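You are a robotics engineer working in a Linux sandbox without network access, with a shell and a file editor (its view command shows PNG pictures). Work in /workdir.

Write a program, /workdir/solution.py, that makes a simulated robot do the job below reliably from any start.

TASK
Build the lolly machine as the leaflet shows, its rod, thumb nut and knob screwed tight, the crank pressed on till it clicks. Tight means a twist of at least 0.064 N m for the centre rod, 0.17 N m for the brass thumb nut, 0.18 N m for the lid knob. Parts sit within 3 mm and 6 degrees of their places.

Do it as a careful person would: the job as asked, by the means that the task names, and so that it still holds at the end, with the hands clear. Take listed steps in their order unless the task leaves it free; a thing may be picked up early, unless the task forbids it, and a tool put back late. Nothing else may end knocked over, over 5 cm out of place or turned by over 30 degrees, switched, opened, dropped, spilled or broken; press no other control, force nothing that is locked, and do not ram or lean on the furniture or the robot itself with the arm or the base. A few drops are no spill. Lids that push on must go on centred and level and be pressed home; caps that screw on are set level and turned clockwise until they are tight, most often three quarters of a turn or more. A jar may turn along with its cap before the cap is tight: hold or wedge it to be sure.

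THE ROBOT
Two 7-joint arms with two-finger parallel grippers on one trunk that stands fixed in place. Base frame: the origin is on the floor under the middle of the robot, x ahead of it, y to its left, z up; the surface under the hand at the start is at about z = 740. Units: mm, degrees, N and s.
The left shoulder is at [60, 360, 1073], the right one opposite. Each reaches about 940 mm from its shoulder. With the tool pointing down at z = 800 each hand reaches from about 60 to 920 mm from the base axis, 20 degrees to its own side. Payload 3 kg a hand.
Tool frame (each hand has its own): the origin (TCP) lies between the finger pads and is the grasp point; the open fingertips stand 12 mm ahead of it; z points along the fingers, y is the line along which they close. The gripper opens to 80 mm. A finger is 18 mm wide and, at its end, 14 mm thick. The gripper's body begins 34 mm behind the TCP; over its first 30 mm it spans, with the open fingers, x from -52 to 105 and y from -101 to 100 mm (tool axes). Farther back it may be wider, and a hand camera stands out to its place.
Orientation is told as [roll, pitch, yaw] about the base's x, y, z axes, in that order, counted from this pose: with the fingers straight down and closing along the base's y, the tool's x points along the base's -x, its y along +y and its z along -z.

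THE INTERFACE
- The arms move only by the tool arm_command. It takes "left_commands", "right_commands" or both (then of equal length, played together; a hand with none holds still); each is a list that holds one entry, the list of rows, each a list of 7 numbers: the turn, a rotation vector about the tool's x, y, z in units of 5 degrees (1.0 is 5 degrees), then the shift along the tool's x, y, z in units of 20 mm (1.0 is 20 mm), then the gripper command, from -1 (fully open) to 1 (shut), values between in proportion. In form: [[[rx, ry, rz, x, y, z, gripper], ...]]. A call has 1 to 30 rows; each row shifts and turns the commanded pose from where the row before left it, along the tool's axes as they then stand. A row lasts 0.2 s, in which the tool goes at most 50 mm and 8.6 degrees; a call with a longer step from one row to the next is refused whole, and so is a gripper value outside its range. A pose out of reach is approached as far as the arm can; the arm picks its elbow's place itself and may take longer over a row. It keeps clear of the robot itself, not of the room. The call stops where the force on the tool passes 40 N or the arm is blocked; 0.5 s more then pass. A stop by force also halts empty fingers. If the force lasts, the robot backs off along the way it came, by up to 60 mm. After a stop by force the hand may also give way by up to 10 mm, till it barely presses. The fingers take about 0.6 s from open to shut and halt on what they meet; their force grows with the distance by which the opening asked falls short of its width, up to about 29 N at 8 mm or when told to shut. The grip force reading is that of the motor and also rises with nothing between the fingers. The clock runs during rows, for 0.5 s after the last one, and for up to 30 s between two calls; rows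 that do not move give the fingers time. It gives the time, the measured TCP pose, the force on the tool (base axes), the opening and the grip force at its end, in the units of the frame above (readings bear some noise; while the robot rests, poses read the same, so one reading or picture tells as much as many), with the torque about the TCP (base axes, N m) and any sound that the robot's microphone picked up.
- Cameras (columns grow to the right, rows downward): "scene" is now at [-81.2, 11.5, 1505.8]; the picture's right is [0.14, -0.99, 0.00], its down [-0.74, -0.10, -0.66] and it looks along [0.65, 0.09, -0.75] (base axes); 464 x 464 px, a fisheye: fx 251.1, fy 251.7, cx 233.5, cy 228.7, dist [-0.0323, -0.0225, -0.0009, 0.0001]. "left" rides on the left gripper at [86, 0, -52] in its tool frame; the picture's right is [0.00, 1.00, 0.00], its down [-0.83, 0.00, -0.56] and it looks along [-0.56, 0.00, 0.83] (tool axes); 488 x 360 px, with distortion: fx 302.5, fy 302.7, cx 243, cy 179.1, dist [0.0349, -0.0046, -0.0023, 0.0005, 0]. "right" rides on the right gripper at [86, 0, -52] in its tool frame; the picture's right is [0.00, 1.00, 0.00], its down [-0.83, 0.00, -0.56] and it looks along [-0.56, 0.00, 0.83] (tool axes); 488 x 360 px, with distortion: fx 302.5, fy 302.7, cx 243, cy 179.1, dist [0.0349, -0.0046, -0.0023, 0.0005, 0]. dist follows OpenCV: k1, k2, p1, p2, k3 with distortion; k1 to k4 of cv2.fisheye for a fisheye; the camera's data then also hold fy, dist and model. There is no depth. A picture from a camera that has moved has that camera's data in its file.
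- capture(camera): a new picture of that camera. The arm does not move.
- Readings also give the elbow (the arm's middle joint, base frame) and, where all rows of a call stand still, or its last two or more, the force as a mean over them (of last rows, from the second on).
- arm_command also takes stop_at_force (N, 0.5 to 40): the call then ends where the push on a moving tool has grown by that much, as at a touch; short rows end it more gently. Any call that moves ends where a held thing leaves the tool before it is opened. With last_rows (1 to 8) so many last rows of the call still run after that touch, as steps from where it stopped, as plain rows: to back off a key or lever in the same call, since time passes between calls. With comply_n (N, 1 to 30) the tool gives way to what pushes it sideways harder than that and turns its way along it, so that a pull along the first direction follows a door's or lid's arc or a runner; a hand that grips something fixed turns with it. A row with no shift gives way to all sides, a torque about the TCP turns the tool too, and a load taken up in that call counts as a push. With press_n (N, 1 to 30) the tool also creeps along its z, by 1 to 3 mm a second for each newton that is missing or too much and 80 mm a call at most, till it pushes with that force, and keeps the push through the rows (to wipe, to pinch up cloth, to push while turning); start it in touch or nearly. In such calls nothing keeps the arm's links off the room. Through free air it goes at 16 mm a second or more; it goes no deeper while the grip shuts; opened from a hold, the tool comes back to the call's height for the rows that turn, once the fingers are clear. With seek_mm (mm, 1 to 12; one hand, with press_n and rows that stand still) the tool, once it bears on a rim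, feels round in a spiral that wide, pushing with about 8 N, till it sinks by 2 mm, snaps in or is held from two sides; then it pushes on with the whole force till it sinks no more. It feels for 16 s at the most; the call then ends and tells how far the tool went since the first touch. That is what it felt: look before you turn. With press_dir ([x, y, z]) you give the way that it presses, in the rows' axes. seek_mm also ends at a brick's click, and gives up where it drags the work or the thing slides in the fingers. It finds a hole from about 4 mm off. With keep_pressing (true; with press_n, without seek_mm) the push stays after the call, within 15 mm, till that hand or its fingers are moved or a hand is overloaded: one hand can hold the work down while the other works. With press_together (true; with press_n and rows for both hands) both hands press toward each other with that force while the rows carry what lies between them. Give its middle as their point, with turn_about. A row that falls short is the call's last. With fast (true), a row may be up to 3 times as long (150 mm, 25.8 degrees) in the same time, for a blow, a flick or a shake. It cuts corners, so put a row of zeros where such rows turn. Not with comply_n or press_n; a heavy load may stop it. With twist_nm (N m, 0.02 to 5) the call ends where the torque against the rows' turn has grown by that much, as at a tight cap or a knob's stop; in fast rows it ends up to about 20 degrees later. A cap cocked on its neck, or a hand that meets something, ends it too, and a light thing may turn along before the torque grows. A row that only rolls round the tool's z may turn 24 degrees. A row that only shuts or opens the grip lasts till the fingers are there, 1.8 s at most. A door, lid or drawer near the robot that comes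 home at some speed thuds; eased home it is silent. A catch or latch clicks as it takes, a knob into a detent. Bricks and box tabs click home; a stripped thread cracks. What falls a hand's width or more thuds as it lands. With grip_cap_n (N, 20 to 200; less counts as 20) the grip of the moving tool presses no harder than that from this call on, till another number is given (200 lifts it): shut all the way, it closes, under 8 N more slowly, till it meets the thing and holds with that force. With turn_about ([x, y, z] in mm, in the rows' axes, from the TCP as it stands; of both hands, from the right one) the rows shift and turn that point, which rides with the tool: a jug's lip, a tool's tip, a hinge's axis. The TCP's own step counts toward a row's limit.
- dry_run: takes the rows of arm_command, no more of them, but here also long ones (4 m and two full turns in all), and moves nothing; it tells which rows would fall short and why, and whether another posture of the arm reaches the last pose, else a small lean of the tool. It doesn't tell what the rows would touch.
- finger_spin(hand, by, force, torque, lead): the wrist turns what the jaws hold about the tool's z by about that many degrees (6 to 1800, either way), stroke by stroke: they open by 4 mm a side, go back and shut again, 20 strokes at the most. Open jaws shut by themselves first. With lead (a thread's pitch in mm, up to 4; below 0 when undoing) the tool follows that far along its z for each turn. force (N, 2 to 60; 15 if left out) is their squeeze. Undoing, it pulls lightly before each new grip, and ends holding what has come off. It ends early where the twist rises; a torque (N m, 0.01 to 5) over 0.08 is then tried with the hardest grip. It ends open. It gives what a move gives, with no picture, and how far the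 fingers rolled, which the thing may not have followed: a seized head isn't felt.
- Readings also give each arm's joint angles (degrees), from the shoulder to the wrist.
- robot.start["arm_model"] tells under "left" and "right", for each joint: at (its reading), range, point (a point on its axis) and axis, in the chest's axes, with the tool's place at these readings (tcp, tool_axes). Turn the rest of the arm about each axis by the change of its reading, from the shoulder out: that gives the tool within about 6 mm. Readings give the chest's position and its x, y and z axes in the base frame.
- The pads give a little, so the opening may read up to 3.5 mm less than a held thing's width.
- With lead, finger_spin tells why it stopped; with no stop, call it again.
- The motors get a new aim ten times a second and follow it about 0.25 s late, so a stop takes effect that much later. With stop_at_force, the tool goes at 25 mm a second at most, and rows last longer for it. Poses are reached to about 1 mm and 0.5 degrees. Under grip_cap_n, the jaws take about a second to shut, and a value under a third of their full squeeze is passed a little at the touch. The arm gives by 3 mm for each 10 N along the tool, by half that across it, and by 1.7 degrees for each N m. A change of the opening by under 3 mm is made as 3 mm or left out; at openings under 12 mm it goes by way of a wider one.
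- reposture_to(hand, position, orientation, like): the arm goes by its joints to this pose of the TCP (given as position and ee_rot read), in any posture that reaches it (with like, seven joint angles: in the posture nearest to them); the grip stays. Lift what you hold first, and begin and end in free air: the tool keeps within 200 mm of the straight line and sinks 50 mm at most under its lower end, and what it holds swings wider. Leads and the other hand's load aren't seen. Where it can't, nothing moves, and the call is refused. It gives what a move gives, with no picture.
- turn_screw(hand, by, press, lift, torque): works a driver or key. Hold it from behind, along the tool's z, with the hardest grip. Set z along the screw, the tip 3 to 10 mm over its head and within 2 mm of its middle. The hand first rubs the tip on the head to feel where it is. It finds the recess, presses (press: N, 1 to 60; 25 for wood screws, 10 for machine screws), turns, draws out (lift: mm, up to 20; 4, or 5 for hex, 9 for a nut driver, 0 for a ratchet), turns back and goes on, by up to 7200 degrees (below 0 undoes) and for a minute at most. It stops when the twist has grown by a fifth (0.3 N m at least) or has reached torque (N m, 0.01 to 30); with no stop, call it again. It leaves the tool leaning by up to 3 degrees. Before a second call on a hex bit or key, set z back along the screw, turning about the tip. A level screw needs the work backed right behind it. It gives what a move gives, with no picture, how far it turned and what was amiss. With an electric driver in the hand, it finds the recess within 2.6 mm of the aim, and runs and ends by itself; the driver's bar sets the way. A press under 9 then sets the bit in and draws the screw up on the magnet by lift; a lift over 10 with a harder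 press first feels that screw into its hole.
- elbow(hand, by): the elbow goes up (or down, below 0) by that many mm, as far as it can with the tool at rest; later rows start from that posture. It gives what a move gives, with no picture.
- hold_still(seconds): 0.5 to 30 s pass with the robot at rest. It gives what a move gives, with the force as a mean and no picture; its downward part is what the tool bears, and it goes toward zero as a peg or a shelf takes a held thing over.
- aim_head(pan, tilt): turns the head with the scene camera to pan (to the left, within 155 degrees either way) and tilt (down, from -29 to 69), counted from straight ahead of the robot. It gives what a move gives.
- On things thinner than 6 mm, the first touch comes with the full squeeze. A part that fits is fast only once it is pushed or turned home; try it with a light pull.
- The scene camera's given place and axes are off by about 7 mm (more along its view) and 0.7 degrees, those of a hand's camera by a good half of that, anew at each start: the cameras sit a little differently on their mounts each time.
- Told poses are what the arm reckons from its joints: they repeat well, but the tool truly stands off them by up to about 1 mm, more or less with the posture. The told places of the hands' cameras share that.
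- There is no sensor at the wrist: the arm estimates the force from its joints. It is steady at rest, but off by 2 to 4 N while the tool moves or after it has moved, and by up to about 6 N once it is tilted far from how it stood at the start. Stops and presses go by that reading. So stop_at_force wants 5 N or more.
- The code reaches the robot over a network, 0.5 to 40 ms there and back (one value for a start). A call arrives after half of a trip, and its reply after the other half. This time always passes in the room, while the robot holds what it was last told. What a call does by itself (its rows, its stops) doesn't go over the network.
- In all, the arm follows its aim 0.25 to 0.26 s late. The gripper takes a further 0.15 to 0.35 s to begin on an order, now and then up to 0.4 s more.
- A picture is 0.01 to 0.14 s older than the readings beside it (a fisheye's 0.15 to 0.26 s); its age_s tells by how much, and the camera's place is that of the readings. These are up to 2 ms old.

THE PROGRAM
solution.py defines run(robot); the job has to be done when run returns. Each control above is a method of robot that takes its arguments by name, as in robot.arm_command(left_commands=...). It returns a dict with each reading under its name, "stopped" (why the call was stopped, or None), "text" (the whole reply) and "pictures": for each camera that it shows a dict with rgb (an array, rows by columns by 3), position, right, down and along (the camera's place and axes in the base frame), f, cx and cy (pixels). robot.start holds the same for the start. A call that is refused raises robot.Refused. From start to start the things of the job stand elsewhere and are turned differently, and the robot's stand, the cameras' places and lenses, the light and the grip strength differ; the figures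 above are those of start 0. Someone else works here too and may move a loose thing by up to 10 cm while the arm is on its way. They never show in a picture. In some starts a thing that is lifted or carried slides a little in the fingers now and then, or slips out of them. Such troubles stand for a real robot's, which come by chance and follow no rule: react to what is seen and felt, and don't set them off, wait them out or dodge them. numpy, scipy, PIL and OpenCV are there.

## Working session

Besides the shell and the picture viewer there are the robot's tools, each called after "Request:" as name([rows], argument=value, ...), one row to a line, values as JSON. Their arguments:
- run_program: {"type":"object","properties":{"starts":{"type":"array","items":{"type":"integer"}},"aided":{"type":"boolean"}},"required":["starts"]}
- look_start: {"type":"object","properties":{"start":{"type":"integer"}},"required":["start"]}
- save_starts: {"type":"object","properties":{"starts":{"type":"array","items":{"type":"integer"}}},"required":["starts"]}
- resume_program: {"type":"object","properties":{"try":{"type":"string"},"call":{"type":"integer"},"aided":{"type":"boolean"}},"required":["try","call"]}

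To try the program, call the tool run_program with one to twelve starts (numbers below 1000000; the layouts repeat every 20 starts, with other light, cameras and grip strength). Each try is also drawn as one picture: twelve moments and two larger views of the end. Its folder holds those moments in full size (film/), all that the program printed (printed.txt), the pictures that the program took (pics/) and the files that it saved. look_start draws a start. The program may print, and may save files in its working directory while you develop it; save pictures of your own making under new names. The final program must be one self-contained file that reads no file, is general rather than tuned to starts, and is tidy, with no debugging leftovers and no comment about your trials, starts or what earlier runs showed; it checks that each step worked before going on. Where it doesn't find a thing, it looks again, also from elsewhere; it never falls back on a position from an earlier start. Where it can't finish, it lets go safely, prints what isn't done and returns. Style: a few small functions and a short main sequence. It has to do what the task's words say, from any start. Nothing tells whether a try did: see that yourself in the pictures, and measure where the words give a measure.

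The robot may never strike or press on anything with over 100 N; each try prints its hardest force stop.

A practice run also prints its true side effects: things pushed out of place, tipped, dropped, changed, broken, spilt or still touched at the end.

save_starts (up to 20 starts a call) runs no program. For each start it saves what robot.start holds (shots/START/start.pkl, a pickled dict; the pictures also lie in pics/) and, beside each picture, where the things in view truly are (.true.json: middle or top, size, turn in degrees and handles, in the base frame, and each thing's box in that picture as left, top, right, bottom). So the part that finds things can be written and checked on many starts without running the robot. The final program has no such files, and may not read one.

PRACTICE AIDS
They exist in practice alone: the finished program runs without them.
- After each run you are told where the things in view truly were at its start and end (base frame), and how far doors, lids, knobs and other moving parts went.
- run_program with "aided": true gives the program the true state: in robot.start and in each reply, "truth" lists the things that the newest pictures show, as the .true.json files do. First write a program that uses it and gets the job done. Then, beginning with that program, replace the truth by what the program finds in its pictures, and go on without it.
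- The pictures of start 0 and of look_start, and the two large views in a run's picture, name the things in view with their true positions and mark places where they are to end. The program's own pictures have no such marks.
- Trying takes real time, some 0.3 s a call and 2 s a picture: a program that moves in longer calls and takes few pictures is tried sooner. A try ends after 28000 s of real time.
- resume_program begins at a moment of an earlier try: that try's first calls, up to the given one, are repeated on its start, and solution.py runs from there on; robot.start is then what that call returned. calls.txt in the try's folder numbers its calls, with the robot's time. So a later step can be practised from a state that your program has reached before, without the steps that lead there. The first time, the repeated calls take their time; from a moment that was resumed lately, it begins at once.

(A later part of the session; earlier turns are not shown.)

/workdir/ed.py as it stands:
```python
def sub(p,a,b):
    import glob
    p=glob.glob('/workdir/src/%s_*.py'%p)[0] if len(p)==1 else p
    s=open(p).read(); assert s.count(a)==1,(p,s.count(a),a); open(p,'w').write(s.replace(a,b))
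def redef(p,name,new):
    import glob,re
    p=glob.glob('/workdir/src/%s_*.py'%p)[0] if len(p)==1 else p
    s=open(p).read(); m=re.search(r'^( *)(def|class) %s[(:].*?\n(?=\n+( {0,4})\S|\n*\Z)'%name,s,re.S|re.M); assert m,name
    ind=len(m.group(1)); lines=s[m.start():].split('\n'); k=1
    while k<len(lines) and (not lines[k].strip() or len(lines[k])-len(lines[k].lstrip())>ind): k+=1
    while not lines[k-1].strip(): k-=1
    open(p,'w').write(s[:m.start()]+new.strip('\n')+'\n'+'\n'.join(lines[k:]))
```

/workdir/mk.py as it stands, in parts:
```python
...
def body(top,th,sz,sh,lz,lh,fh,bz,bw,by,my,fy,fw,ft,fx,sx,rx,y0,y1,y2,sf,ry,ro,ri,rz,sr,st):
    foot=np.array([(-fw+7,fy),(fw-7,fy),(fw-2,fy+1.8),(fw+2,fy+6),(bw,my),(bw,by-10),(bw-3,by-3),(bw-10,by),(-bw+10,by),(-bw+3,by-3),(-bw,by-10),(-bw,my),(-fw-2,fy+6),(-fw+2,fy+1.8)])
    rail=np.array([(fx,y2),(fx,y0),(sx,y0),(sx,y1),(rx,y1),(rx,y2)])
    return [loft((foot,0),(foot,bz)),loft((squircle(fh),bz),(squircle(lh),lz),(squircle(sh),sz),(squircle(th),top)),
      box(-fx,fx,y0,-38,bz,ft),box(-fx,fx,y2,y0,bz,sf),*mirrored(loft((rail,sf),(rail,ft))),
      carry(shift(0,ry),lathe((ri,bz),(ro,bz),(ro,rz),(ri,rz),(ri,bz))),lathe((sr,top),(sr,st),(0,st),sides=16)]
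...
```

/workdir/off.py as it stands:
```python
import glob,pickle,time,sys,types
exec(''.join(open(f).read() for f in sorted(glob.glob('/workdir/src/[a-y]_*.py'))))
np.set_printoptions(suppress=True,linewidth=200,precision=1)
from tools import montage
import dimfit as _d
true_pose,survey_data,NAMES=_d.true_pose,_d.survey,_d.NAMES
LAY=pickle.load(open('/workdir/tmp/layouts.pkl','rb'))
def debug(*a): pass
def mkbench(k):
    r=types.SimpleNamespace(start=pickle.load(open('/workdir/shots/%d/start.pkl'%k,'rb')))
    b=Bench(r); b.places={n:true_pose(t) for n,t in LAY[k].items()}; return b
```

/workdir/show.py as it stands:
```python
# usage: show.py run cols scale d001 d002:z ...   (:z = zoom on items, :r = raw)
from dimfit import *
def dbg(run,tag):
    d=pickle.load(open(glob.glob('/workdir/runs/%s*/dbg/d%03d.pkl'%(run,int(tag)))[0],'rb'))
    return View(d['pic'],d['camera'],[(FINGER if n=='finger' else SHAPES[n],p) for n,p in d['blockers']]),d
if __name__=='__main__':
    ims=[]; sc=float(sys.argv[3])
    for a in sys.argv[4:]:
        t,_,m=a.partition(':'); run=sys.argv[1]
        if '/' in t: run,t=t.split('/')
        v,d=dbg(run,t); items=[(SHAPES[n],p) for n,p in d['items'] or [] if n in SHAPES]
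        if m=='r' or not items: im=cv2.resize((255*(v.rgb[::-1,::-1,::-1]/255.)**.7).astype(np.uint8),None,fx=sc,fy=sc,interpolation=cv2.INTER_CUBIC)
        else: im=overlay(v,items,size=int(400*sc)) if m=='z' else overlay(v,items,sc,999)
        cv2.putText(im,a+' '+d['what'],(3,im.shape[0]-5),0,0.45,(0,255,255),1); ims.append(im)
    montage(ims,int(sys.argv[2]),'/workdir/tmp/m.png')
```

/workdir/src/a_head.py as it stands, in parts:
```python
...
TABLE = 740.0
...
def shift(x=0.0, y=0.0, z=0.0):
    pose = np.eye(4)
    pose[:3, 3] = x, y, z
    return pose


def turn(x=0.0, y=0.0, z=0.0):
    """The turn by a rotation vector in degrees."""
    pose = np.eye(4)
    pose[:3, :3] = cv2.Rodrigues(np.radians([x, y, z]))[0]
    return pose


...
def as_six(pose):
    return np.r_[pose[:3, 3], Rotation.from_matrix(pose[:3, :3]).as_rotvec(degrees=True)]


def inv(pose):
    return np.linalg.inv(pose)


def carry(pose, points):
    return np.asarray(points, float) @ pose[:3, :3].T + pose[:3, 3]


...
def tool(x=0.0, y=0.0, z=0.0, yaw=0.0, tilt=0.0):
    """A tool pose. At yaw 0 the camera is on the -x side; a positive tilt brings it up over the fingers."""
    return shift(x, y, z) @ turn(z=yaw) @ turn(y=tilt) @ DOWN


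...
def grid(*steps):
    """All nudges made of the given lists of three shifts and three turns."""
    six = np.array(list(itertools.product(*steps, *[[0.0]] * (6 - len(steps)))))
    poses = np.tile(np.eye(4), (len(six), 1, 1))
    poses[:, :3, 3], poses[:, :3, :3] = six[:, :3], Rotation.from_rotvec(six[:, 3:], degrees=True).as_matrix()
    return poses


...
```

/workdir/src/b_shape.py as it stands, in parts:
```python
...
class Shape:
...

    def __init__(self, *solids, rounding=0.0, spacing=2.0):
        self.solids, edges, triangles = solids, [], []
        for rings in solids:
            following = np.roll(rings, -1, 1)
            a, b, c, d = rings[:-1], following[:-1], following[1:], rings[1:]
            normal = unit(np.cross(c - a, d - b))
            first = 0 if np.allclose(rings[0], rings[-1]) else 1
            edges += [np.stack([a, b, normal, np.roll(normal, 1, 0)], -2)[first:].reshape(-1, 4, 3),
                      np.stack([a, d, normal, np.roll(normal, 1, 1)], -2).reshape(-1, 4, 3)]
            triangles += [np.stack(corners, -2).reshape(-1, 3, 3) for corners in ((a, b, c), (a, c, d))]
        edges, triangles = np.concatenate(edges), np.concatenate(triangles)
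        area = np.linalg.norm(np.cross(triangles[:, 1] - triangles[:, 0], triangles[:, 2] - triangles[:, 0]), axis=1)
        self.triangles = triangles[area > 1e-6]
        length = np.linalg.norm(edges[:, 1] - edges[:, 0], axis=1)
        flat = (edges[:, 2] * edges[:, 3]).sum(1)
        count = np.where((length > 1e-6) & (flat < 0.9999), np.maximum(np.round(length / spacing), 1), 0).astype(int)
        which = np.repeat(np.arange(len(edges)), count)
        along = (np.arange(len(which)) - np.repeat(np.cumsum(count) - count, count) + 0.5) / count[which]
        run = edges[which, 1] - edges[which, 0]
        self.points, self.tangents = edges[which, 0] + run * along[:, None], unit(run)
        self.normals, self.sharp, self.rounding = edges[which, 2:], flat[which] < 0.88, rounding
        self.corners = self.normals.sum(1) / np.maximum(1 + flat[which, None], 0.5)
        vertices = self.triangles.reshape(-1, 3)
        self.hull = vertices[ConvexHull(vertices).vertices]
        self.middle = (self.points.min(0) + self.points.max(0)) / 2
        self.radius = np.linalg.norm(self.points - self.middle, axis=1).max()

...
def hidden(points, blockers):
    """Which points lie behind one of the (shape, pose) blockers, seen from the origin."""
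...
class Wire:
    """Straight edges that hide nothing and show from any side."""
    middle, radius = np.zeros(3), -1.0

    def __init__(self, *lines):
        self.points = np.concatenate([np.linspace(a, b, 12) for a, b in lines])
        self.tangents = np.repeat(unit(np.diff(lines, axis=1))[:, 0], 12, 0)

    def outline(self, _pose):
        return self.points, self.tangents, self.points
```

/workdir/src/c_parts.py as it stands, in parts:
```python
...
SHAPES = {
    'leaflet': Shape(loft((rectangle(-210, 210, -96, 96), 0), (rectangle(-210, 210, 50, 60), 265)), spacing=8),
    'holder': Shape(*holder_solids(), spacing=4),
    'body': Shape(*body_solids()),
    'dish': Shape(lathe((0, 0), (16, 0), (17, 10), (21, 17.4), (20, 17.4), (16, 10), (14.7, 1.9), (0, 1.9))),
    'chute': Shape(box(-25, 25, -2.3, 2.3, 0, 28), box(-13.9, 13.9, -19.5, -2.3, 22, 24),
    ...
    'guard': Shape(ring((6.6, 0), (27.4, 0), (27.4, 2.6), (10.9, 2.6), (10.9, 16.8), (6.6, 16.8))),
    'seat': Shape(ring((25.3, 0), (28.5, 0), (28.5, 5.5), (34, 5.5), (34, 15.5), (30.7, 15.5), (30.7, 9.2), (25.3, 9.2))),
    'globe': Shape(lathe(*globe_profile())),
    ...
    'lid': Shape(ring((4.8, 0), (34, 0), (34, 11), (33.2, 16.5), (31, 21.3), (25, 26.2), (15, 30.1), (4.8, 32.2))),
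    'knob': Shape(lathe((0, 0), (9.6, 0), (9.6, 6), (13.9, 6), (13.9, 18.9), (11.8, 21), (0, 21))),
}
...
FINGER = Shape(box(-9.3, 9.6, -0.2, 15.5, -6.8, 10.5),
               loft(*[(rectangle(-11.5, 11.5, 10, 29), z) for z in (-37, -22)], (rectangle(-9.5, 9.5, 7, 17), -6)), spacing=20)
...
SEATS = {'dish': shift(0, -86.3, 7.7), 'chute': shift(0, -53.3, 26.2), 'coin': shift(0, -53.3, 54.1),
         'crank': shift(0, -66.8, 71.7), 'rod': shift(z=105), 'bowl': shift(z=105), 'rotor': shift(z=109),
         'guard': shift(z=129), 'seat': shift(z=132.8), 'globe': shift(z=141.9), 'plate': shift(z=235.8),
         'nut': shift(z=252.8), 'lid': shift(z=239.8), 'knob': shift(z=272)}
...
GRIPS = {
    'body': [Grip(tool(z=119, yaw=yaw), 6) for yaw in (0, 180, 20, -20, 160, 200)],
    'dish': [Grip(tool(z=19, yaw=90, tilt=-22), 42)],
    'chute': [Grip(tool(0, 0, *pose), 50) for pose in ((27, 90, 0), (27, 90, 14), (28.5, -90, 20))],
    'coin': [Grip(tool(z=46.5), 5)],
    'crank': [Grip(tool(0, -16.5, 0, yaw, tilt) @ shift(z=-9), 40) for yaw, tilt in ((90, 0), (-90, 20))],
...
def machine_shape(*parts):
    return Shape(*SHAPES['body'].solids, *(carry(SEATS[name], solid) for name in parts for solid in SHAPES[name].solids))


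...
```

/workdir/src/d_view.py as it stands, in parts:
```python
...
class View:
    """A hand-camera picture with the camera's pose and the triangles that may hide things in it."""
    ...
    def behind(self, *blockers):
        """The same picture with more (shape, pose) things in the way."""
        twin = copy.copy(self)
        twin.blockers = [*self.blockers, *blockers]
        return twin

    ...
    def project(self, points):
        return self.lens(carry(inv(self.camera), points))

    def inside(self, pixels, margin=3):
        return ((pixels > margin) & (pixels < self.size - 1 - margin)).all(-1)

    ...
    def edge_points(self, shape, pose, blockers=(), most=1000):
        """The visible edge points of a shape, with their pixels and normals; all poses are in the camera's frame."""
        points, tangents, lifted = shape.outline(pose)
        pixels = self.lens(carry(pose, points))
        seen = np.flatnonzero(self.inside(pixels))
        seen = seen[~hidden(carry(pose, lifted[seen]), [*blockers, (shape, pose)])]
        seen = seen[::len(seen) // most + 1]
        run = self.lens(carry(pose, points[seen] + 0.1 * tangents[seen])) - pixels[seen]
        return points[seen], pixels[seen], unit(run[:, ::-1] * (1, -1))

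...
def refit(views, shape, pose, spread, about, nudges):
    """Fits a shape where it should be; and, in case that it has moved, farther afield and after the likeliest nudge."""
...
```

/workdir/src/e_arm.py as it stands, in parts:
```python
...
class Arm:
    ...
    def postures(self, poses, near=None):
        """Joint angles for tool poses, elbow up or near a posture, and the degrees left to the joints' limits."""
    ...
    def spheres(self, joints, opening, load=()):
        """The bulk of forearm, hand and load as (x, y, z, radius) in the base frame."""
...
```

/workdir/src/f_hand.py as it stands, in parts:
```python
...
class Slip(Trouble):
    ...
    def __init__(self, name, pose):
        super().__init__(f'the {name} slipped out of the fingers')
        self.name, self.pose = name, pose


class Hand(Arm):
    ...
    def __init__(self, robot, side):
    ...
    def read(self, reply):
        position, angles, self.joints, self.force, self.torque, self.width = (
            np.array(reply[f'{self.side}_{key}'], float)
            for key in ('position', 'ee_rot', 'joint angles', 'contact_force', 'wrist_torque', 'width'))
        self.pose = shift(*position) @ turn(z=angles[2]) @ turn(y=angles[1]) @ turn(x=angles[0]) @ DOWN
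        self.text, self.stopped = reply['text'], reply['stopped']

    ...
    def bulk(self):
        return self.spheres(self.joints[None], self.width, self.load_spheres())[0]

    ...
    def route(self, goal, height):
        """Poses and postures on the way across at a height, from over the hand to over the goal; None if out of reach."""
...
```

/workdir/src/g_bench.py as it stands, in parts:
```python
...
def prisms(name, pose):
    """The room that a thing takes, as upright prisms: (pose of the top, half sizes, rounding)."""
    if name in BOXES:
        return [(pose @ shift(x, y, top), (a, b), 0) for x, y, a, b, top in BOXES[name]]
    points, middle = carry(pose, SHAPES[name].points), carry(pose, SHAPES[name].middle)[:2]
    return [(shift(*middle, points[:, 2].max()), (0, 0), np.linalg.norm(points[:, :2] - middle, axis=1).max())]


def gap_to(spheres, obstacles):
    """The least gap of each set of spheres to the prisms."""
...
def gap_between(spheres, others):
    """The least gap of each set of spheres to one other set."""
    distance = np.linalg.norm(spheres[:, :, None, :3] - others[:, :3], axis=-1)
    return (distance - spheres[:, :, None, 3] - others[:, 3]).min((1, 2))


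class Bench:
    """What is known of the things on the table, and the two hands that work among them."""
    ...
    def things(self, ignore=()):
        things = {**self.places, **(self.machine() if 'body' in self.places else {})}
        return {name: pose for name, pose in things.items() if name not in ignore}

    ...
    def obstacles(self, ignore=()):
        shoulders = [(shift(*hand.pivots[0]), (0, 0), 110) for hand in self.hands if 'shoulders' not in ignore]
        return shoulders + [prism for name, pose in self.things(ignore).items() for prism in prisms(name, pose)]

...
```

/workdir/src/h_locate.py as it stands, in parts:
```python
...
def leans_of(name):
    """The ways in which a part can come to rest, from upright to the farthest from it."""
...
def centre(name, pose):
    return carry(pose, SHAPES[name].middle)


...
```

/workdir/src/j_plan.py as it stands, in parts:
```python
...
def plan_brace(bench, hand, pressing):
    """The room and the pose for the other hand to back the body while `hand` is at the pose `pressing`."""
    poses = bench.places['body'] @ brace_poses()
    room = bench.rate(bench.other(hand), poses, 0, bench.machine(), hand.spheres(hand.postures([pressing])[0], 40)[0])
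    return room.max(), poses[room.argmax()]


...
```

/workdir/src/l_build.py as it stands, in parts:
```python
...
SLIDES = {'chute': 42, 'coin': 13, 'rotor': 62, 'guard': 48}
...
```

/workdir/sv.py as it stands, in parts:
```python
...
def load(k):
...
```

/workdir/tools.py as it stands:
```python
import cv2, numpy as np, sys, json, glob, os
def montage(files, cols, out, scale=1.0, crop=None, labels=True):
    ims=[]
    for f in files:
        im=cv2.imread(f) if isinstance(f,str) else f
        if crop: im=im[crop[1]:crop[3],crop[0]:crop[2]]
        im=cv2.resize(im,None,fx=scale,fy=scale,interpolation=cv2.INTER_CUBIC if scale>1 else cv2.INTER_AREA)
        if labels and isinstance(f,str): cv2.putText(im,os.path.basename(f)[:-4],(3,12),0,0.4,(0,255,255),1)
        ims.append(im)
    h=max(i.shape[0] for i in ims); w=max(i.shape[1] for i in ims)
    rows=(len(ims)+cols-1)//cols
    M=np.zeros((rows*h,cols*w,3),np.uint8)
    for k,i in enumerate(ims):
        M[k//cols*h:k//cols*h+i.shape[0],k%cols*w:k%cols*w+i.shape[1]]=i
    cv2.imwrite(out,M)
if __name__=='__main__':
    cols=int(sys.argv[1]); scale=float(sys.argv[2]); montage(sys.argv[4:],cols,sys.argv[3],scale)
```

View /workdir/tmp/m.png

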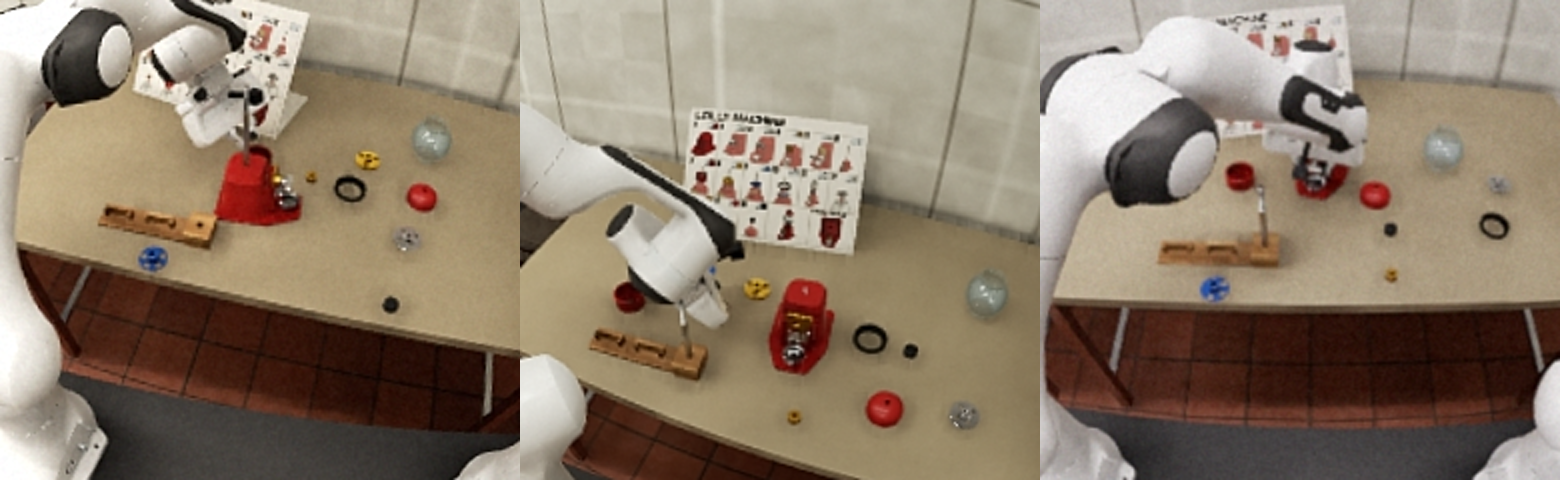

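```bash
cd /workdir && cat >> off.py <<'EOF'
def state(run,tag):
    S=pickle.load(open(glob.glob('/workdir/runs/%s*/%s.pkl'%(run,tag))[0],'rb')); b=Bench(types.SimpleNamespace(start=S['start'])); b.__dict__.update(S['bench'])
    for h,d in zip(b.hands,S['hands']): h.__dict__.update(d); put(h,tool(330, 600 * h.outward, TABLE + 300, 20 * h.outward))
    return b
def put(h,p): h.pose=p; h.joints=h.postures([p])[0][0]
def dv(run,n):
    d=pickle.load(open(glob.glob('/workdir/runs/%s*/dbg/d%03d.pkl'%(run,n))[0],'rb'))
    d['view']=View(d['pic'],d['camera'],[(FINGER,p) for s,p in d['blockers'] if s=='finger']); return d
EOF
cat > tmp/t2.py <<'EOF'
exec(open('off.py').read())
for run,tag,n,ign in (('038_start111','rod',48,'bowl'),('038_start118','coin',41,'crank')):
    b=state(run,tag); h=b.hands[0]; p=dv(run,n)['camera']@inv(h.mount); p=shift(z=-10)@p; put(h,p); print(run,p[:3,3],h.joints)
    S=h.spheres(h.joints[None],80)[0]
    rows=sorted((gap_to(S[None,k:k+1],prisms(nm,ps))[0],k,nm) for k in range(len(S)) for nm,ps in b.things([ign]).items())
    for g,k,nm in rows[:4]: print(round(g,1),k,nm,carry(inv(p),S[k,:3]),S[k,3])
    print('rod top in tool',carry(inv(p)@b.things()['rod'],(0,0,184)), 'wrist', carry(inv(p),S[-5,:3]))
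    print('leaflet',as_six(b.places['leaflet']), 'spheres in leaflet', carry(inv(b.places['leaflet']),S[-7:-3,:3]))
b=state('038_start102','coin'); h=b.hands[0]; o=b.hands[1]; p=dv('038_start102',43)['camera']@inv(h.mount); put(h,shift(z=-15)@p); del b.places['crank']
room,pose=plan_brace(b,h,b.places['body']@SEATS['crank']@GRIPS['crank'][0].pose); goal=shift(*25*b.places['body'][:3,1])@pose
print(room,goal[:3,3])
for H in range(880,1260,30):
    r=o.route(goal,H)
    if not r: print(H,None); continue
    s=o.spheres(r[1],80); print(H,gap_to(s,b.obstacles()).min(),gap_between(s,h.bulk())[::2])
EOF
OMP_NUM_THREADS=1 python3 - < tmp/t2.py
```

```text
038_start111 [677.2 153.3 829.5] [ 4.73 47.19  4.39 87.02 40.16 71.19 46.18]
-10.0 0 body [-0. 47.  3.] 10.0
-5.9 1 body [ -0.  55. -12.] 11.0
4.9 2 body [ -0.  59. -28.] 12.0
15.8 4 body [ -0.  48. -58.] 23.0
rod top in tool [ 181.06   69.24 -100.61] wrist [  60.91   63.56 -206.98]
leaflet [ 955.24  275.33  740.02   -0.     -0.   -109.45] spheres in leaflet [[ 110.61 -202.76  188.65]
 [  65.57 -194.03  234.69]
 [  94.95 -263.91  279.48]
 [ 139.08 -222.65  314.83]]
038_start118 [571.8 260.6 808. ] [ -1.71  23.62  12.93 133.03  91.01  18.94  46.36]
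9.8 8 rod [  -0.   62. -135.] 34.0
21.2 7 rod [ -0.  72. -82.] 31.0
33.9 23 rod [  60.75   63.71 -206.93] 62.0
36.0 5 rod [ -0.  80. -58.] 23.0
rod top in tool [  -7.09  109.56 -151.35] wrist [  60.75   63.71 -206.93]
leaflet [905.03 232.11 740.     0.     0.   -87.41] spheres in leaflet [[-110.22 -372.22  184.2 ]
 [-141.19 -391.09  238.15]
 [ -65.82 -419.41  273.82]
 [ -55.36 -356.17  301.94]]
9.329729138801763 [843.7  -57.22 823.84]
880 None
910 None
940 None
970 None
1000 None
1030 None
1060 None
1090 None
1120 None
1150 None
1180 None
1210 None
1240 None
```

```bash
cd /workdir && ./lr 038_start112 186 345 150 | grep -v "stops so far" | head -50; ./lr 038_start117 186 250 150 | head -30
```

```text
[187 250s]    > arm_command stopped in row 12 (left hand): the held thing left the tool; the commanded pose is now the measured one
[187 250s] TROUBLE the coin slipped out of the fingers  [555.97 167.98 853.62]
[188 250s] NOW coin [583.0, 283.0, 751.0] -122.0 140 @ 188
[192 255s] machine  d026 [1.6  1.   0.01] 0.63
[196 259s] search holder d027 1.51
[206 277s] closer holder d028 1.47
[206 277s] closer holder d029 1.47
[214 286s] slot coin d030 [ 0.66  0.07 -0.09  5.17 -1.14 -0.51] 0.2
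[214 286s] slot coin d031 [ 0.66  0.07 -0.09  5.17 -1.14 -0.51] 0.2
[218 292s] search coin d032 1.32
[228 308s] closer coin d033 1.34
[228 308s] closer coin d034 1.34
[228 308s] not ready coin  False -99 [0.  0.8 0.6] ('left', np.float64(1.8050816112576467), np.float64(33.519866436667456))
[232 318s] measure coin d035 [ 3.29  1.85 -2.5   0.   -1.71 -1.27] 0.52 0.52 []
[235 321s] measure coin d036 [ 0.21 -0.   -0.03 -0.   -0.12 -0.09] 0.45 0.34 []
[236 323s]    > arm_command stopped in row 3 (left hand): TOUCH
[236 323s] TROUBLE something is in the way of the coin  [0. 0. 0.]
[237 323s] NOW coin [583.0, 283.0, 751.0] -122.0 140 @ 237
[241 328s] machine  d037 [-0.18  0.06 -0.11] 0.61
[245 332s] search holder d038 1.5
[255 350s] closer holder d039 1.45
[255 350s] closer holder d040 1.45
[263 360s] slot coin d041 [-0.57  0.63 -0.1   5.45 -0.2   0.44] 0.24
[263 360s] slot coin d042 [-0.57  0.63 -0.1   5.45 -0.2   0.44] 0.24
[269 371s] search coin d043 1.44
[277 379s] closer coin d044 1.4
[277 379s] closer coin d045 1.4
[277 379s] not ready coin  False -99 [0.  0.8 0.6] ('left', np.float64(1.8733602941822536), np.float64(33.35359656642621))
[281 389s] measure coin d046 [ 3.1   1.69 -2.26 -0.   -1.55 -1.16] 0.51 0.51 []
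[284 392s] measure coin d047 [ 0.25 -0.03  0.05 -0.   -0.27 -0.2 ] 0.46 0.37 []
[290 399s] gripped coin  45.6 50.0 [ 0.7  0.2 -0.1]
[291 400s] TROUBLE the fingers missed the coin  [0. 0. 0.]
[292 400s] NOW coin [585.0, 283.0, 751.0] -123.0 140 @ 292
[296 404s] machine  d048 [ 0.4  -0.01  0.08] 0.63
[300 409s] search holder d049 1.49
[310 427s] closer holder d050 1.47
[310 427s] closer holder d051 1.47
[318 436s] slot coin d052 [ 0.19 -0.16 -0.11  4.95  0.09  0.25] 0.22
[318 436s] slot coin d053 [ 0.19 -0.16 -0.11  4.95  0.09  0.25] 0.22
[324 447s] search coin d054 1.47
[332 456s] closer coin d055 1.37
[332 456s] closer coin d056 1.37
[332 456s] not ready coin  False -99 [0.  0.8 0.6] ('left', np.float64(0.5559527865435712), np.float64(18.571892926061608))
[336 466s] measure coin d057 [-0.24  0.2  -0.26 -0.   -0.6  -0.45] 0.6 0.6 []
[339 469s] measure coin d058 [ 2.39  0.02 -0.03 -0.   -0.01 -0.01] 0.61 0.54 []
[342 473s] gripped coin  45.6 50.0 [ 0.3  1.9 -1.4]
[343 474s] TROUBLE the fingers missed the coin  [0. 0. 0.]
[344 474s] NOW coin [587.0, 282.0, 751.0] -122.0 140 @ 344
[190 226s] gripped crank  39.0 40 [0.7 0.3 0.2]
[192 226s] load crank d028 [ 0.1   0.1   0.   -0.04  0.06  0.18] 0.6 0.6 39.0 
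[193 228s]    > arm_command stopped in row 3 (left hand): the held thing left the tool; the commanded pose is now the measured one
[193 228s] TROUBLE the crank slipped out of the fingers  [401.75 513.85 770.21]
[194 228s] NOW crank [439.0, 536.0, 748.0] 127.0 104 @ 194
[198 234s] machine  d029 [0.13 0.16 0.08] 0.66
[202 240s] search crank d030 1.29
[210 250s] closer crank d031 1.29
[210 250s] closer crank d032 1.29
[210 250s] not ready crank  False -99 [0. 1. 0.] ('left', np.float64(7.894726728336977), np.float64(17.065465051221757))
[214 259s] measure crank d033 [-0.07 -0.01 -0.33  0.    0.3   0.  ] 0.41 0.41 []
[217 262s] measure crank d034 [ 0.02 -0.   -0.06 -0.   -0.05 -0.  ] 0.32 0.22 []
[217 262s] TROUBLE the crank is not where it was  [0. 0. 0.]
[218 262s] NOW crank [439.0, 536.0, 748.0] 127.0 104 @ 218
[222 268s] machine  d035 [ 0.6  -0.24  0.04] 0.63
[226 275s] search crank d036 1.26
[234 285s] closer crank d037 1.35
[234 285s] closer crank d038 1.35
[234 285s] not ready crank  False -99 [0. 1. 0.] ('left', np.float64(7.8166313887815875), np.float64(17.065465051221757))
[238 295s] measure crank d039 [-0.15  0.   -1.34 -0.    1.02  0.  ] 0.43 0.43 []
[241 298s] measure crank d040 [ 0.11 -0.   -0.05  0.   -0.08 -0.  ] 0.35 0.26 []
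[247 304s] gripped crank  0.0 16.14 [ 1.   0.3 -0.2]
[248 305s] TROUBLE the fingers missed the crank  [0. 0. 0.]
[249 305s] NOW crank [439.0, 536.0, 748.0] 127.0 104 @ 249
```

```bash
cd /workdir && python3 show.py 038_start112 4 0.8 33:z 34:z 36 58 038_start117/31:z 038_start117/32:z 038_start117/34 038_start117/40
```

```text
(no output)
```

View /workdir/tmp/m.png

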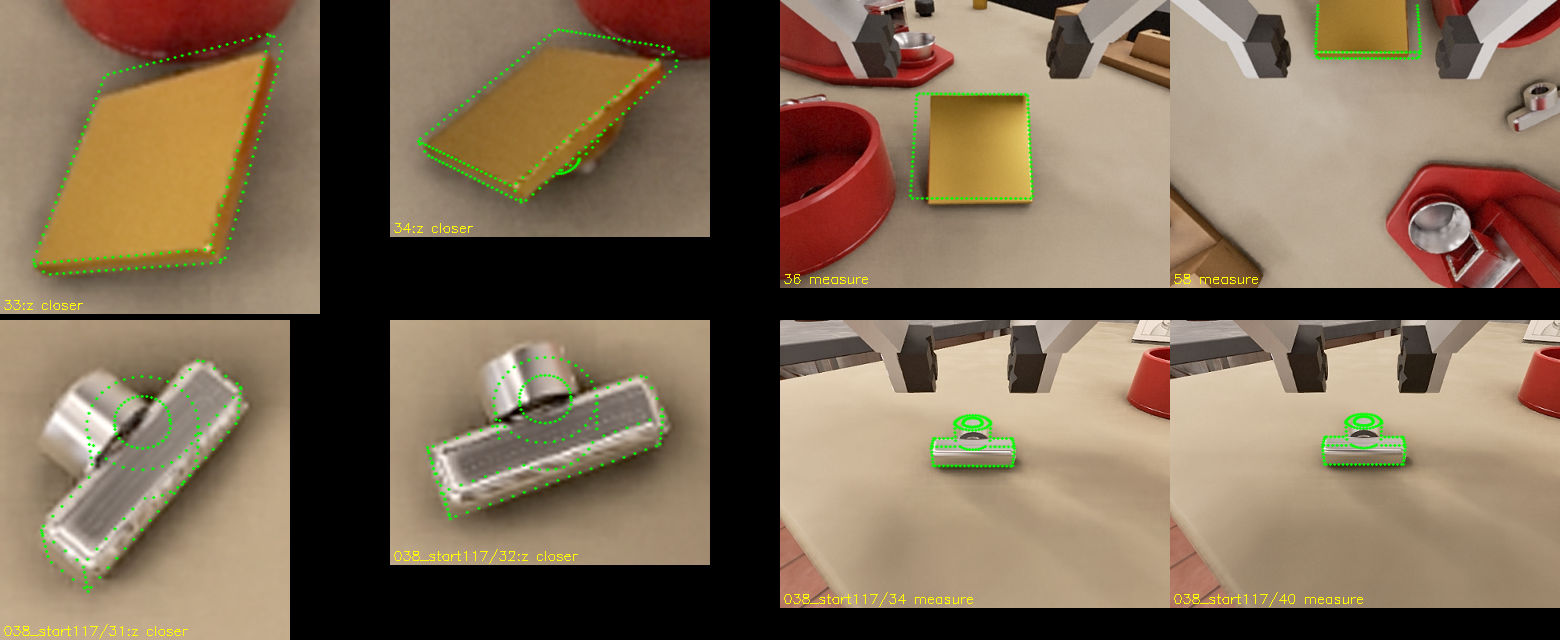

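```bash
cd /workdir && cat > tmp/t3.py <<'EOF'
exec(open('off.py').read())
np.set_printoptions(precision=2)
for n in SEATS: print(n,*[l[2,:3] for l in leans_of(n)])
EOF
OMP_NUM_THREADS=1 python3 - < tmp/t3.py; ./lr 038_start115 440 470 | grep -v "measure"; ./lr 038_start114 468 505| grep -v measure;  ./lr 038_start114 660 700 | grep -v measure; for n in dish chute coin crank rod bowl rotor guard seat globe plate nut lid knob; do echo $n $(grep -h "inspect $n" runs/038*/log.txt | head -12 | awk '{print $NF}'); done
```

```text
dish [0. 0. 1.] [0.   0.96 0.28] [ 0.  0. -1.]
chute [0.   0.28 0.96] [0. 1. 0.] [ 0. -1.  0.] [ 0.    0.23 -0.97] [-0.84  0.54  0.  ] [0.84 0.54 0.  ]
coin [0.   0.34 0.94] [0. 0. 1.] [0.  0.8 0.6] [0. 1. 0.] [ 0. -1.  0.] [-0.02  0.8  -0.6 ] [ 0. -0. -1.] [-1.  0.  0.] [-0.33  0.8   0.49] [0.33 0.8  0.49] [ 0.58  0.81 -0.1 ] [-0.5   0.85 -0.18] [ 0.44  0.86 -0.25] [-0.37  0.87 -0.31] [ 1. -0. -0.]
crank [0.   0.24 0.97] [-0.17  0.02  0.98] [0. 1. 0.] [ 0. -1.  0.] [-1.  0.  0.] [1. 0. 0.] [-0.56 -0.68  0.47] [ 0.62 -0.75  0.23] [-0.65 -0.75  0.11] [ 0.68 -0.74  0.  ]
rod [0. 0. 1.] [0. 1. 0.] [ 0.  0. -1.]
bowl [0. 0. 1.] [0. 1. 0.] [ 0.  0. -1.]
rotor [0. 0. 1.] [0. 1. 0.] [ 0.  0. -1.]
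guard [0. 0. 1.] [ 0.    0.65 -0.76] [ 0.  0. -1.]
seat [0. 0. 1.] [0. 1. 0.] [ 0.  0. -1.]
globe [0. 0. 1.] [0.   0.93 0.38] [0.   1.   0.08]
plate [0. 0. 1.] [0. 1. 0.] [ 0.  0. -1.]
nut [0. 0. 1.] [0. 1. 0.]
lid [0. 0. 1.] [ 0.    0.99 -0.14] [ 0.    0.2  -0.98] [ 0.  0. -1.]
knob [0. 0. 1.] [0.   0.81 0.58] [0. 1. 0.] [ 0.  0. -1.]
[442 699s] fed seat  [ -1.01   1.02 184.92] [-0.4 -1.2  0.2] 0
[445 701s] load seat d068 [-0.01  0.06 -0.71  0.32  0.12  0.19] 0.65 0.67 1.9 
[445 701s] machine  d069 [-1.11  0.33 -0.08] 0.61
[455 715s]    > arm_command stopped in row 6 (left hand): TOUCH
[455 715s] fed seat  [-0.68 -0.35 -0.57] [-0.4 -0.8  1.2] 0
[461 723s] machine  d070 [ 0.56  0.13 -0.35] 0.64
[461 723s] inspect seat d071 [-0.07 -0.09 -1.88  0.48 -0.34  0.  ] 0.39
[465 726s] machine  d072 [0.11 0.2  0.11] 0.63
[465 726s] inspect seat d073 [-0.07 -0.08 -2.01  0.36 -0.24 -0.  ] 0.39
[469 730s] machine  d074 [ 0.1  -0.33  0.18] 0.65
[469 730s] inspect seat d075 [-0.05  0.    2.2  -0.11 -0.44  0.  ] 0.3
[469 730s] TROUBLE the seat is not fast in its place  [0. 0. 0.]
[470 730s] NOW seat [542.0, -131.0, 881.0] -68.0 0 @ 470
[480 767s] gripped seat  2.2 3 [ 0.   0.6 -0.6]
[482 768s] load seat d076 [ 0.03 -0.06  0.41  6.33 -7.41 10.33] 0.2 0.35 2.2 SLID
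[485 775s] fed seat  [  0.92  -3.25 188.96] [ 0.6 -0.8  0.5] 0
[488 777s] load seat d077 [ 0.28 -0.3  -1.15 -5.12  4.5  -3.84] 0.39 0.62 2.2 SLID
[488 777s] machine  d078 [ 0.53 -1.05  0.5 ] 0.57
[497 791s]    > arm_command stopped in row 6 (right hand): TOUCH
[497 791s] fed seat  [-0.46  1.95  3.41] [ 0.5  1.  -2.7] 0
[500 792s] load seat d079 [ 0.03  0.46 -0.53  0.18 -0.17 -0.69] 0.55 0.44 2.2 
[500 792s] machine  d080 [ 0.05  0.46 -0.54] 0.54
[661 1086s]    > finger_spin fingers rolled: 720.0 | strokes: 6
[661 1086s] spun nut  [-0.6  -0.5   2.27 -0.67  0.28 44.6 ] -17.5
[667 1139s]    > finger_spin fingers rolled: 720.0 | strokes: 6
[667 1139s] spun nut  [-0.2  -0.3   0.27  0.99  0.29 43.9 ] -18.1
[670 1153s]    > finger_spin fingers rolled: 2.0 | strokes: 2 | stopped: the twist at the wrist rose to the torque asked for
[670 1153s] spun nut  [-0.2  -0.2   0.47  0.13 -0.07 35.6 ] -9.1
[673 1166s]    > finger_spin fingers rolled: 1.0 | strokes: 2 | stopped: the twist at the wrist rose to the torque asked for
[673 1166s] spun nut  [-0.1  -0.2   0.47  0.03 -0.1  31.2 ] -4.6
[679 1172s] machine  d111 [ 1.12  0.11 -0.94] 0.5
[679 1172s] inspect nut d112 [-0.01  0.   -0.16 -0.04 -0.04 -0.  ] 0.19
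[683 1175s] machine  d113 [-0.03 -0.24 -0.08] 0.5
[683 1175s] inspect nut d114 [-0.01  0.    1.1   0.01 -0.05 -0.  ] 0.17
[687 1179s] machine  d115 [-0.04 -0.41 -0.18] 0.47
[687 1179s] inspect nut d116 [-0.01  0.    2.44 -0.02 -0.06 -0.  ] 0.25
[687 1179s] TROUBLE the nut is not fast in its place  [0. 0. 0.]
[688 1179s] NOW nut [577.0, -117.0, 1000.0] 144.0 0 @ 688
[692 1183s] machine  d117 [-1.32  0.51  1.69] 0.57
[696 1187s] machine  d118 [-0.06 -0.26 -0.23] 0.48
[696 1187s] inspect nut d119 [-0.02  0.    1.22  0.   -0.13 -0.  ] 0.63
[696 1187s] TRUTH body [ -0.33 -26.15  58.  ] yaw 0.91 tilt 0 [  0. 117.] @ 696
[696 1187s] TRUTH nut [ -0.29   0.72 260.  ] yaw -171.09 tilt 0 [253. 267.] @ 696
[697 1189s] plan lid  right 21.14 54.7 0
dish 0.61 0.7 0.52 0.6 0.68 0.56 0.59 0.69 0.58 0.6
chute 0.48 0.63 0.61 0.66 0.63 0.68 0.7 0.64 0.55 0.61
coin 0.66 0.51 0.6 0.55 0.51 0.61 0.57 0.6 0.6
crank 0.6 0.48 0.49 0.52 0.6 0.47 0.68
rod 0.69 0.72 0.72 0.69 0.58 0.67 0.72
bowl 0.62 0.66 0.64 0.7 0.7 0.67 0.68
rotor 0.83 0.76 0.78 0.81 0.76 0.75
guard 0.59 0.41 0.72 0.39 0.44 0.54 0.48
seat 0.51 0.37 0.47 0.39 0.39 0.3 0.27 0.19 0.17 0.3 0.21 0.21
globe 0.55 0.55 0.47 0.43 0.41
plate 0.47 0.57 0.6 0.45 0.58
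nut 0.52 0.19 0.17 0.25 0.63 0.61 0.48 0.66
lid 0.62 0.59 0.62 0.58 0.48
knob 0.66 0.42 0.55 0.6 0.56
```

```bash
cd /workdir && python3 show.py 038_start115 4 1 71:z 73:z 75:z 038_start114/112:z 038_start114/116:z 038_start114/119:z 038_start114/76 038_start114/77
```

```text
(no output)
```

View /workdir/tmp/m.png

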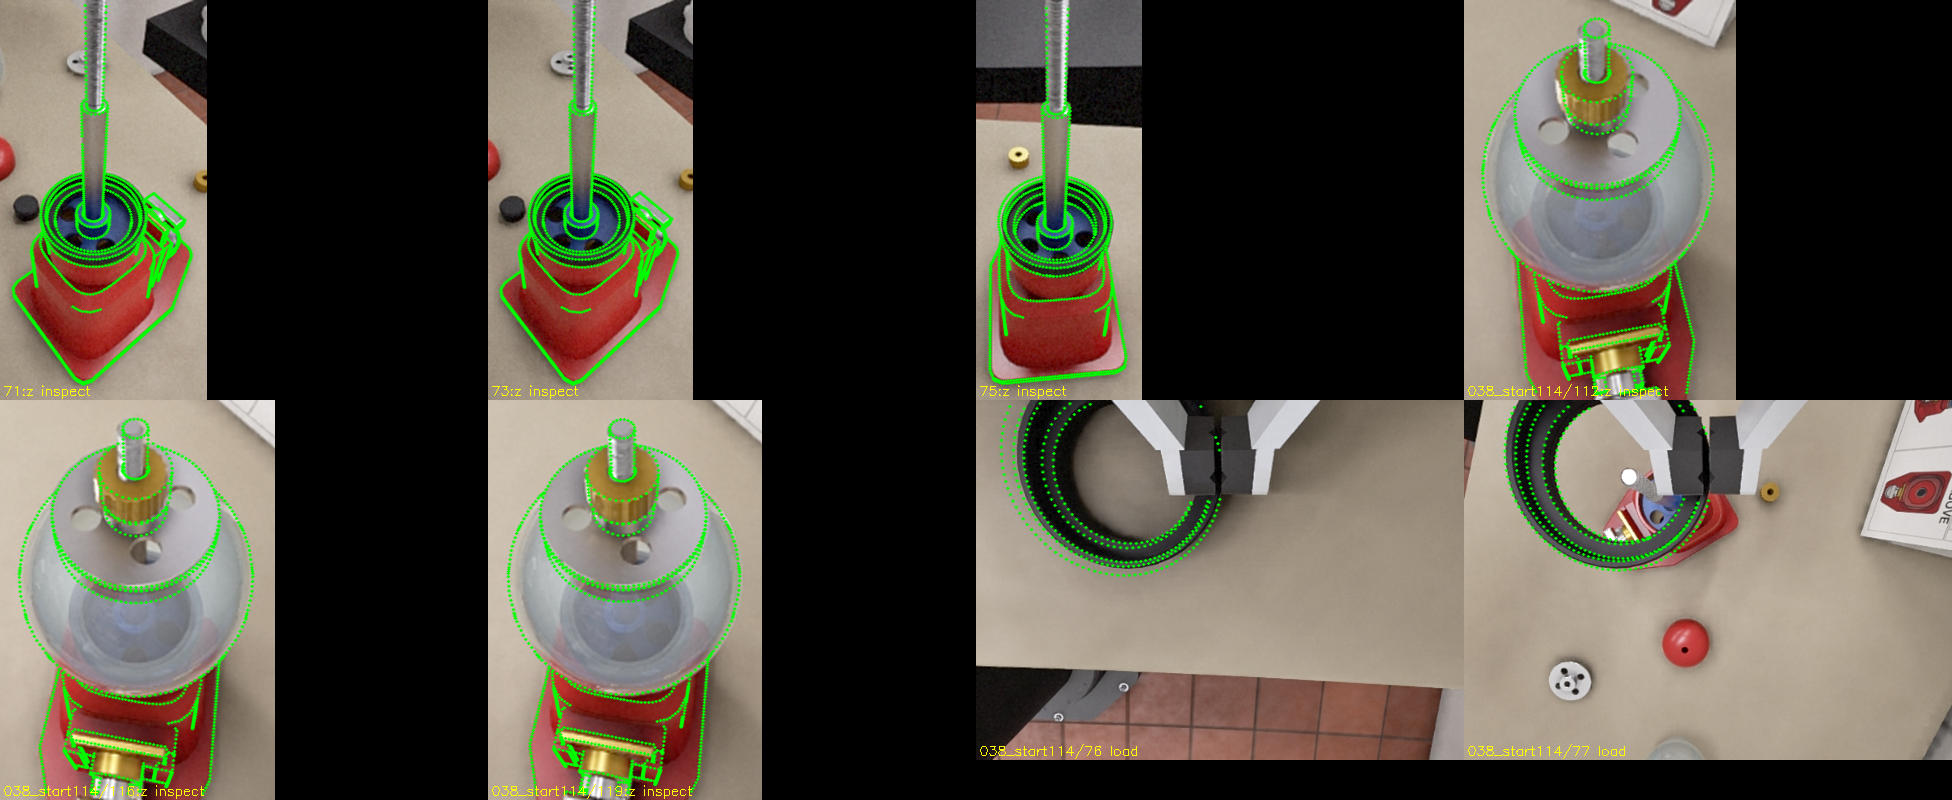

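```bash
cd /workdir && cat > tmp/e4.py <<'EOF'
from ed import *
sub('b',"def __init__(self, *solids, rounding=0.0, spacing=2.0):\n        self.solids, edges, triangles = solids, [], []","def __init__(self, *solids, rounding=0.0, spacing=2.0, dark=False):\n        self.solids, self.dark, edges, triangles = solids, dark, [], []")
sub('b',"    middle, radius = np.zeros(3), -1.0","    middle, radius, dark = np.zeros(3), -1.0, False")
sub('d',"        seen = seen[::len(seen) // most + 1]\n","        if shape.dark:  # its edges show only against something else\n            seen = seen[~hidden(3 * carry(pose, lifted[seen]), [(shape, pose)])]\n        seen = seen[::len(seen) // most + 1]\n")
sub('c',"(30.7, 9.2), (25.3, 9.2))),","(30.7, 9.2), (25.3, 9.2)), dark=True),")
sub('c',"(11.8, 21), (0, 21))),","(11.8, 21), (0, 21)), spacing=1, dark=True),")
EOF
python3 - < tmp/e4.py; cat >> off.py <<'EOF'
import re,os
def entries(pat,what):
    for f in sorted(glob.glob('/workdir/runs/%s*/log.txt'%pat)):
        run=f.split('/')[-2]
        for l in open(f):
            m=re.match(r'\[(\d+) \d+s\] (%s) (\w*) d(\d+)'%what,l)
            if m: yield run,m.group(2),m.group(3),int(m.group(4)),l
EOF
cat > tmp/t4.py <<'EOF'
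exec(open('off.py').read())
np.set_printoptions(precision=2)
order=list(SEATS); R={}
cnt={}
for run,_,name,n,l in entries('038','inspect'):
    cnt[run,name]=cnt.get((run,name),0)+1
    if cnt[run,name]>3: continue
    d=dv(run,n); body=d['items'][0][1]; k=order.index(name)
    for j,key in ((k,'in'),(k+1,'out')):
        if j>=len(order): continue
        nm=order[j]; v=d['view'].behind((machine_shape(*order[:j]),body)); seat=body@SEATS[nm]; way=seat@turn(x=90*(nm=='crank'))
        if not v.inside(v.project(centre(nm,seat))): continue
        p,e=refit([v],SHAPES[nm],seat,(0.6,0.6,0.6,0.5,0.5),way,grid([0],[0],np.arange(0,SLIDES.get(nm,0)+12,.5)))
        o=(inv(way)@p)[:3,3]; R.setdefault((nm,key),[]).append((e,np.hypot(*o[:2]),o[2]))
for nm in order:
    for key in ('in','out'):
        a=np.array(R.get((nm,key),[(0,0,0)])); print(nm,key,np.sort(a[:,0]),'lat max %.1f gap %.1f..%.1f'%(a[:,1].max(),a[:,2].min(),a[:,2].max()))
EOF
OMP_NUM_THREADS=1 python3 - < tmp/t4.py
```

```text
dish in [0.54 0.56 0.57 0.59 0.61 0.61 0.63 0.67 0.7  0.71] lat max 0.5 gap 0.0..0.6
dish out [0] lat max 0.0 gap 0.0..0.0
chute in [0.53 0.62 0.64 0.65 0.65 0.68 0.69 0.69 0.7  0.71] lat max 0.8 gap -0.4..0.1
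chute out [0.08 0.14 0.17 0.17 0.19 0.2  0.2  0.2  0.21 0.21] lat max 0.6 gap -0.1..47.8
coin in [0.51 0.53 0.54 0.58 0.59 0.6  0.62 0.63 0.65] lat max 0.6 gap -0.7..-0.3
coin out [0.16 0.16 0.17 0.21 0.21 0.22 0.23 0.23 0.24 0.3 ] lat max 0.9 gap -0.9..0.4
crank in [0.49 0.51 0.52 0.58 0.62 0.65 0.68] lat max 0.5 gap -0.1..0.4
crank out [0.2  0.21 0.22 0.23 0.25 0.26 0.28 0.28 0.28] lat max 0.6 gap -0.9..0.1
rod in [0.57 0.69 0.69 0.7  0.72 0.73 0.74] lat max 0.3 gap -0.1..0.1
rod out [0] lat max 0.0 gap 0.0..0.0
bowl in [0.69 0.71 0.71 0.72 0.73 0.73 0.74] lat max 1.0 gap -0.3..0.2
bowl out [0.09 0.14 0.15 0.15 0.18 0.19 0.23] lat max 0.4 gap -0.2..0.1
rotor in [0.76 0.77 0.77 0.78 0.8  0.81] lat max 0.5 gap -0.2..0.2
rotor out [0.14 0.18 0.19 0.19 0.22 0.23 0.28] lat max 0.5 gap -0.1..25.8
guard in [0.62 0.66 0.68 0.69 0.72 0.74 0.75] lat max 0.9 gap -0.2..0.5
guard out [0.21 0.21 0.23 0.31 0.33 0.35] lat max 0.7 gap -0.5..12.8
seat in [0.78 0.79 0.8  0.8  0.81 0.81 0.83 0.84 0.85 0.85] lat max 1.6 gap -0.7..0.1
seat out [0.22 0.27 0.28 0.29 0.31 0.33 0.34] lat max 1.3 gap 0.3..0.7
globe in [0.48 0.48 0.54 0.61 0.62] lat max 1.3 gap 0.2..0.6
globe out [0.08 0.1  0.1  0.1  0.12 0.13 0.13 0.14 0.14 0.14] lat max 0.4 gap -0.3..0.3
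plate in [0.62 0.63 0.64 0.65 0.71] lat max 1.0 gap -0.1..0.5
plate out [0.17 0.21 0.22 0.24 0.34] lat max 1.0 gap -1.1..0.1
nut in [0.54 0.57 0.58 0.62 0.66 0.66 0.68] lat max 1.3 gap -0.1..0.2
nut out [0.33 0.35 0.36 0.38 0.39] lat max 0.5 gap -0.1..0.3
lid in [0.67 0.68 0.7  0.8  0.83] lat max 1.5 gap -0.9..-0.0
lid out [0.14 0.15 0.16 0.18 0.19 0.21 0.23] lat max 0.9 gap 0.2..0.4
knob in [0.66 0.72 0.73 0.8  0.83] lat max 0.6 gap -0.4..-0.3
knob out [0.08 0.08 0.08 0.17 0.23] lat max 0.6 gap 0.1..0.3
```

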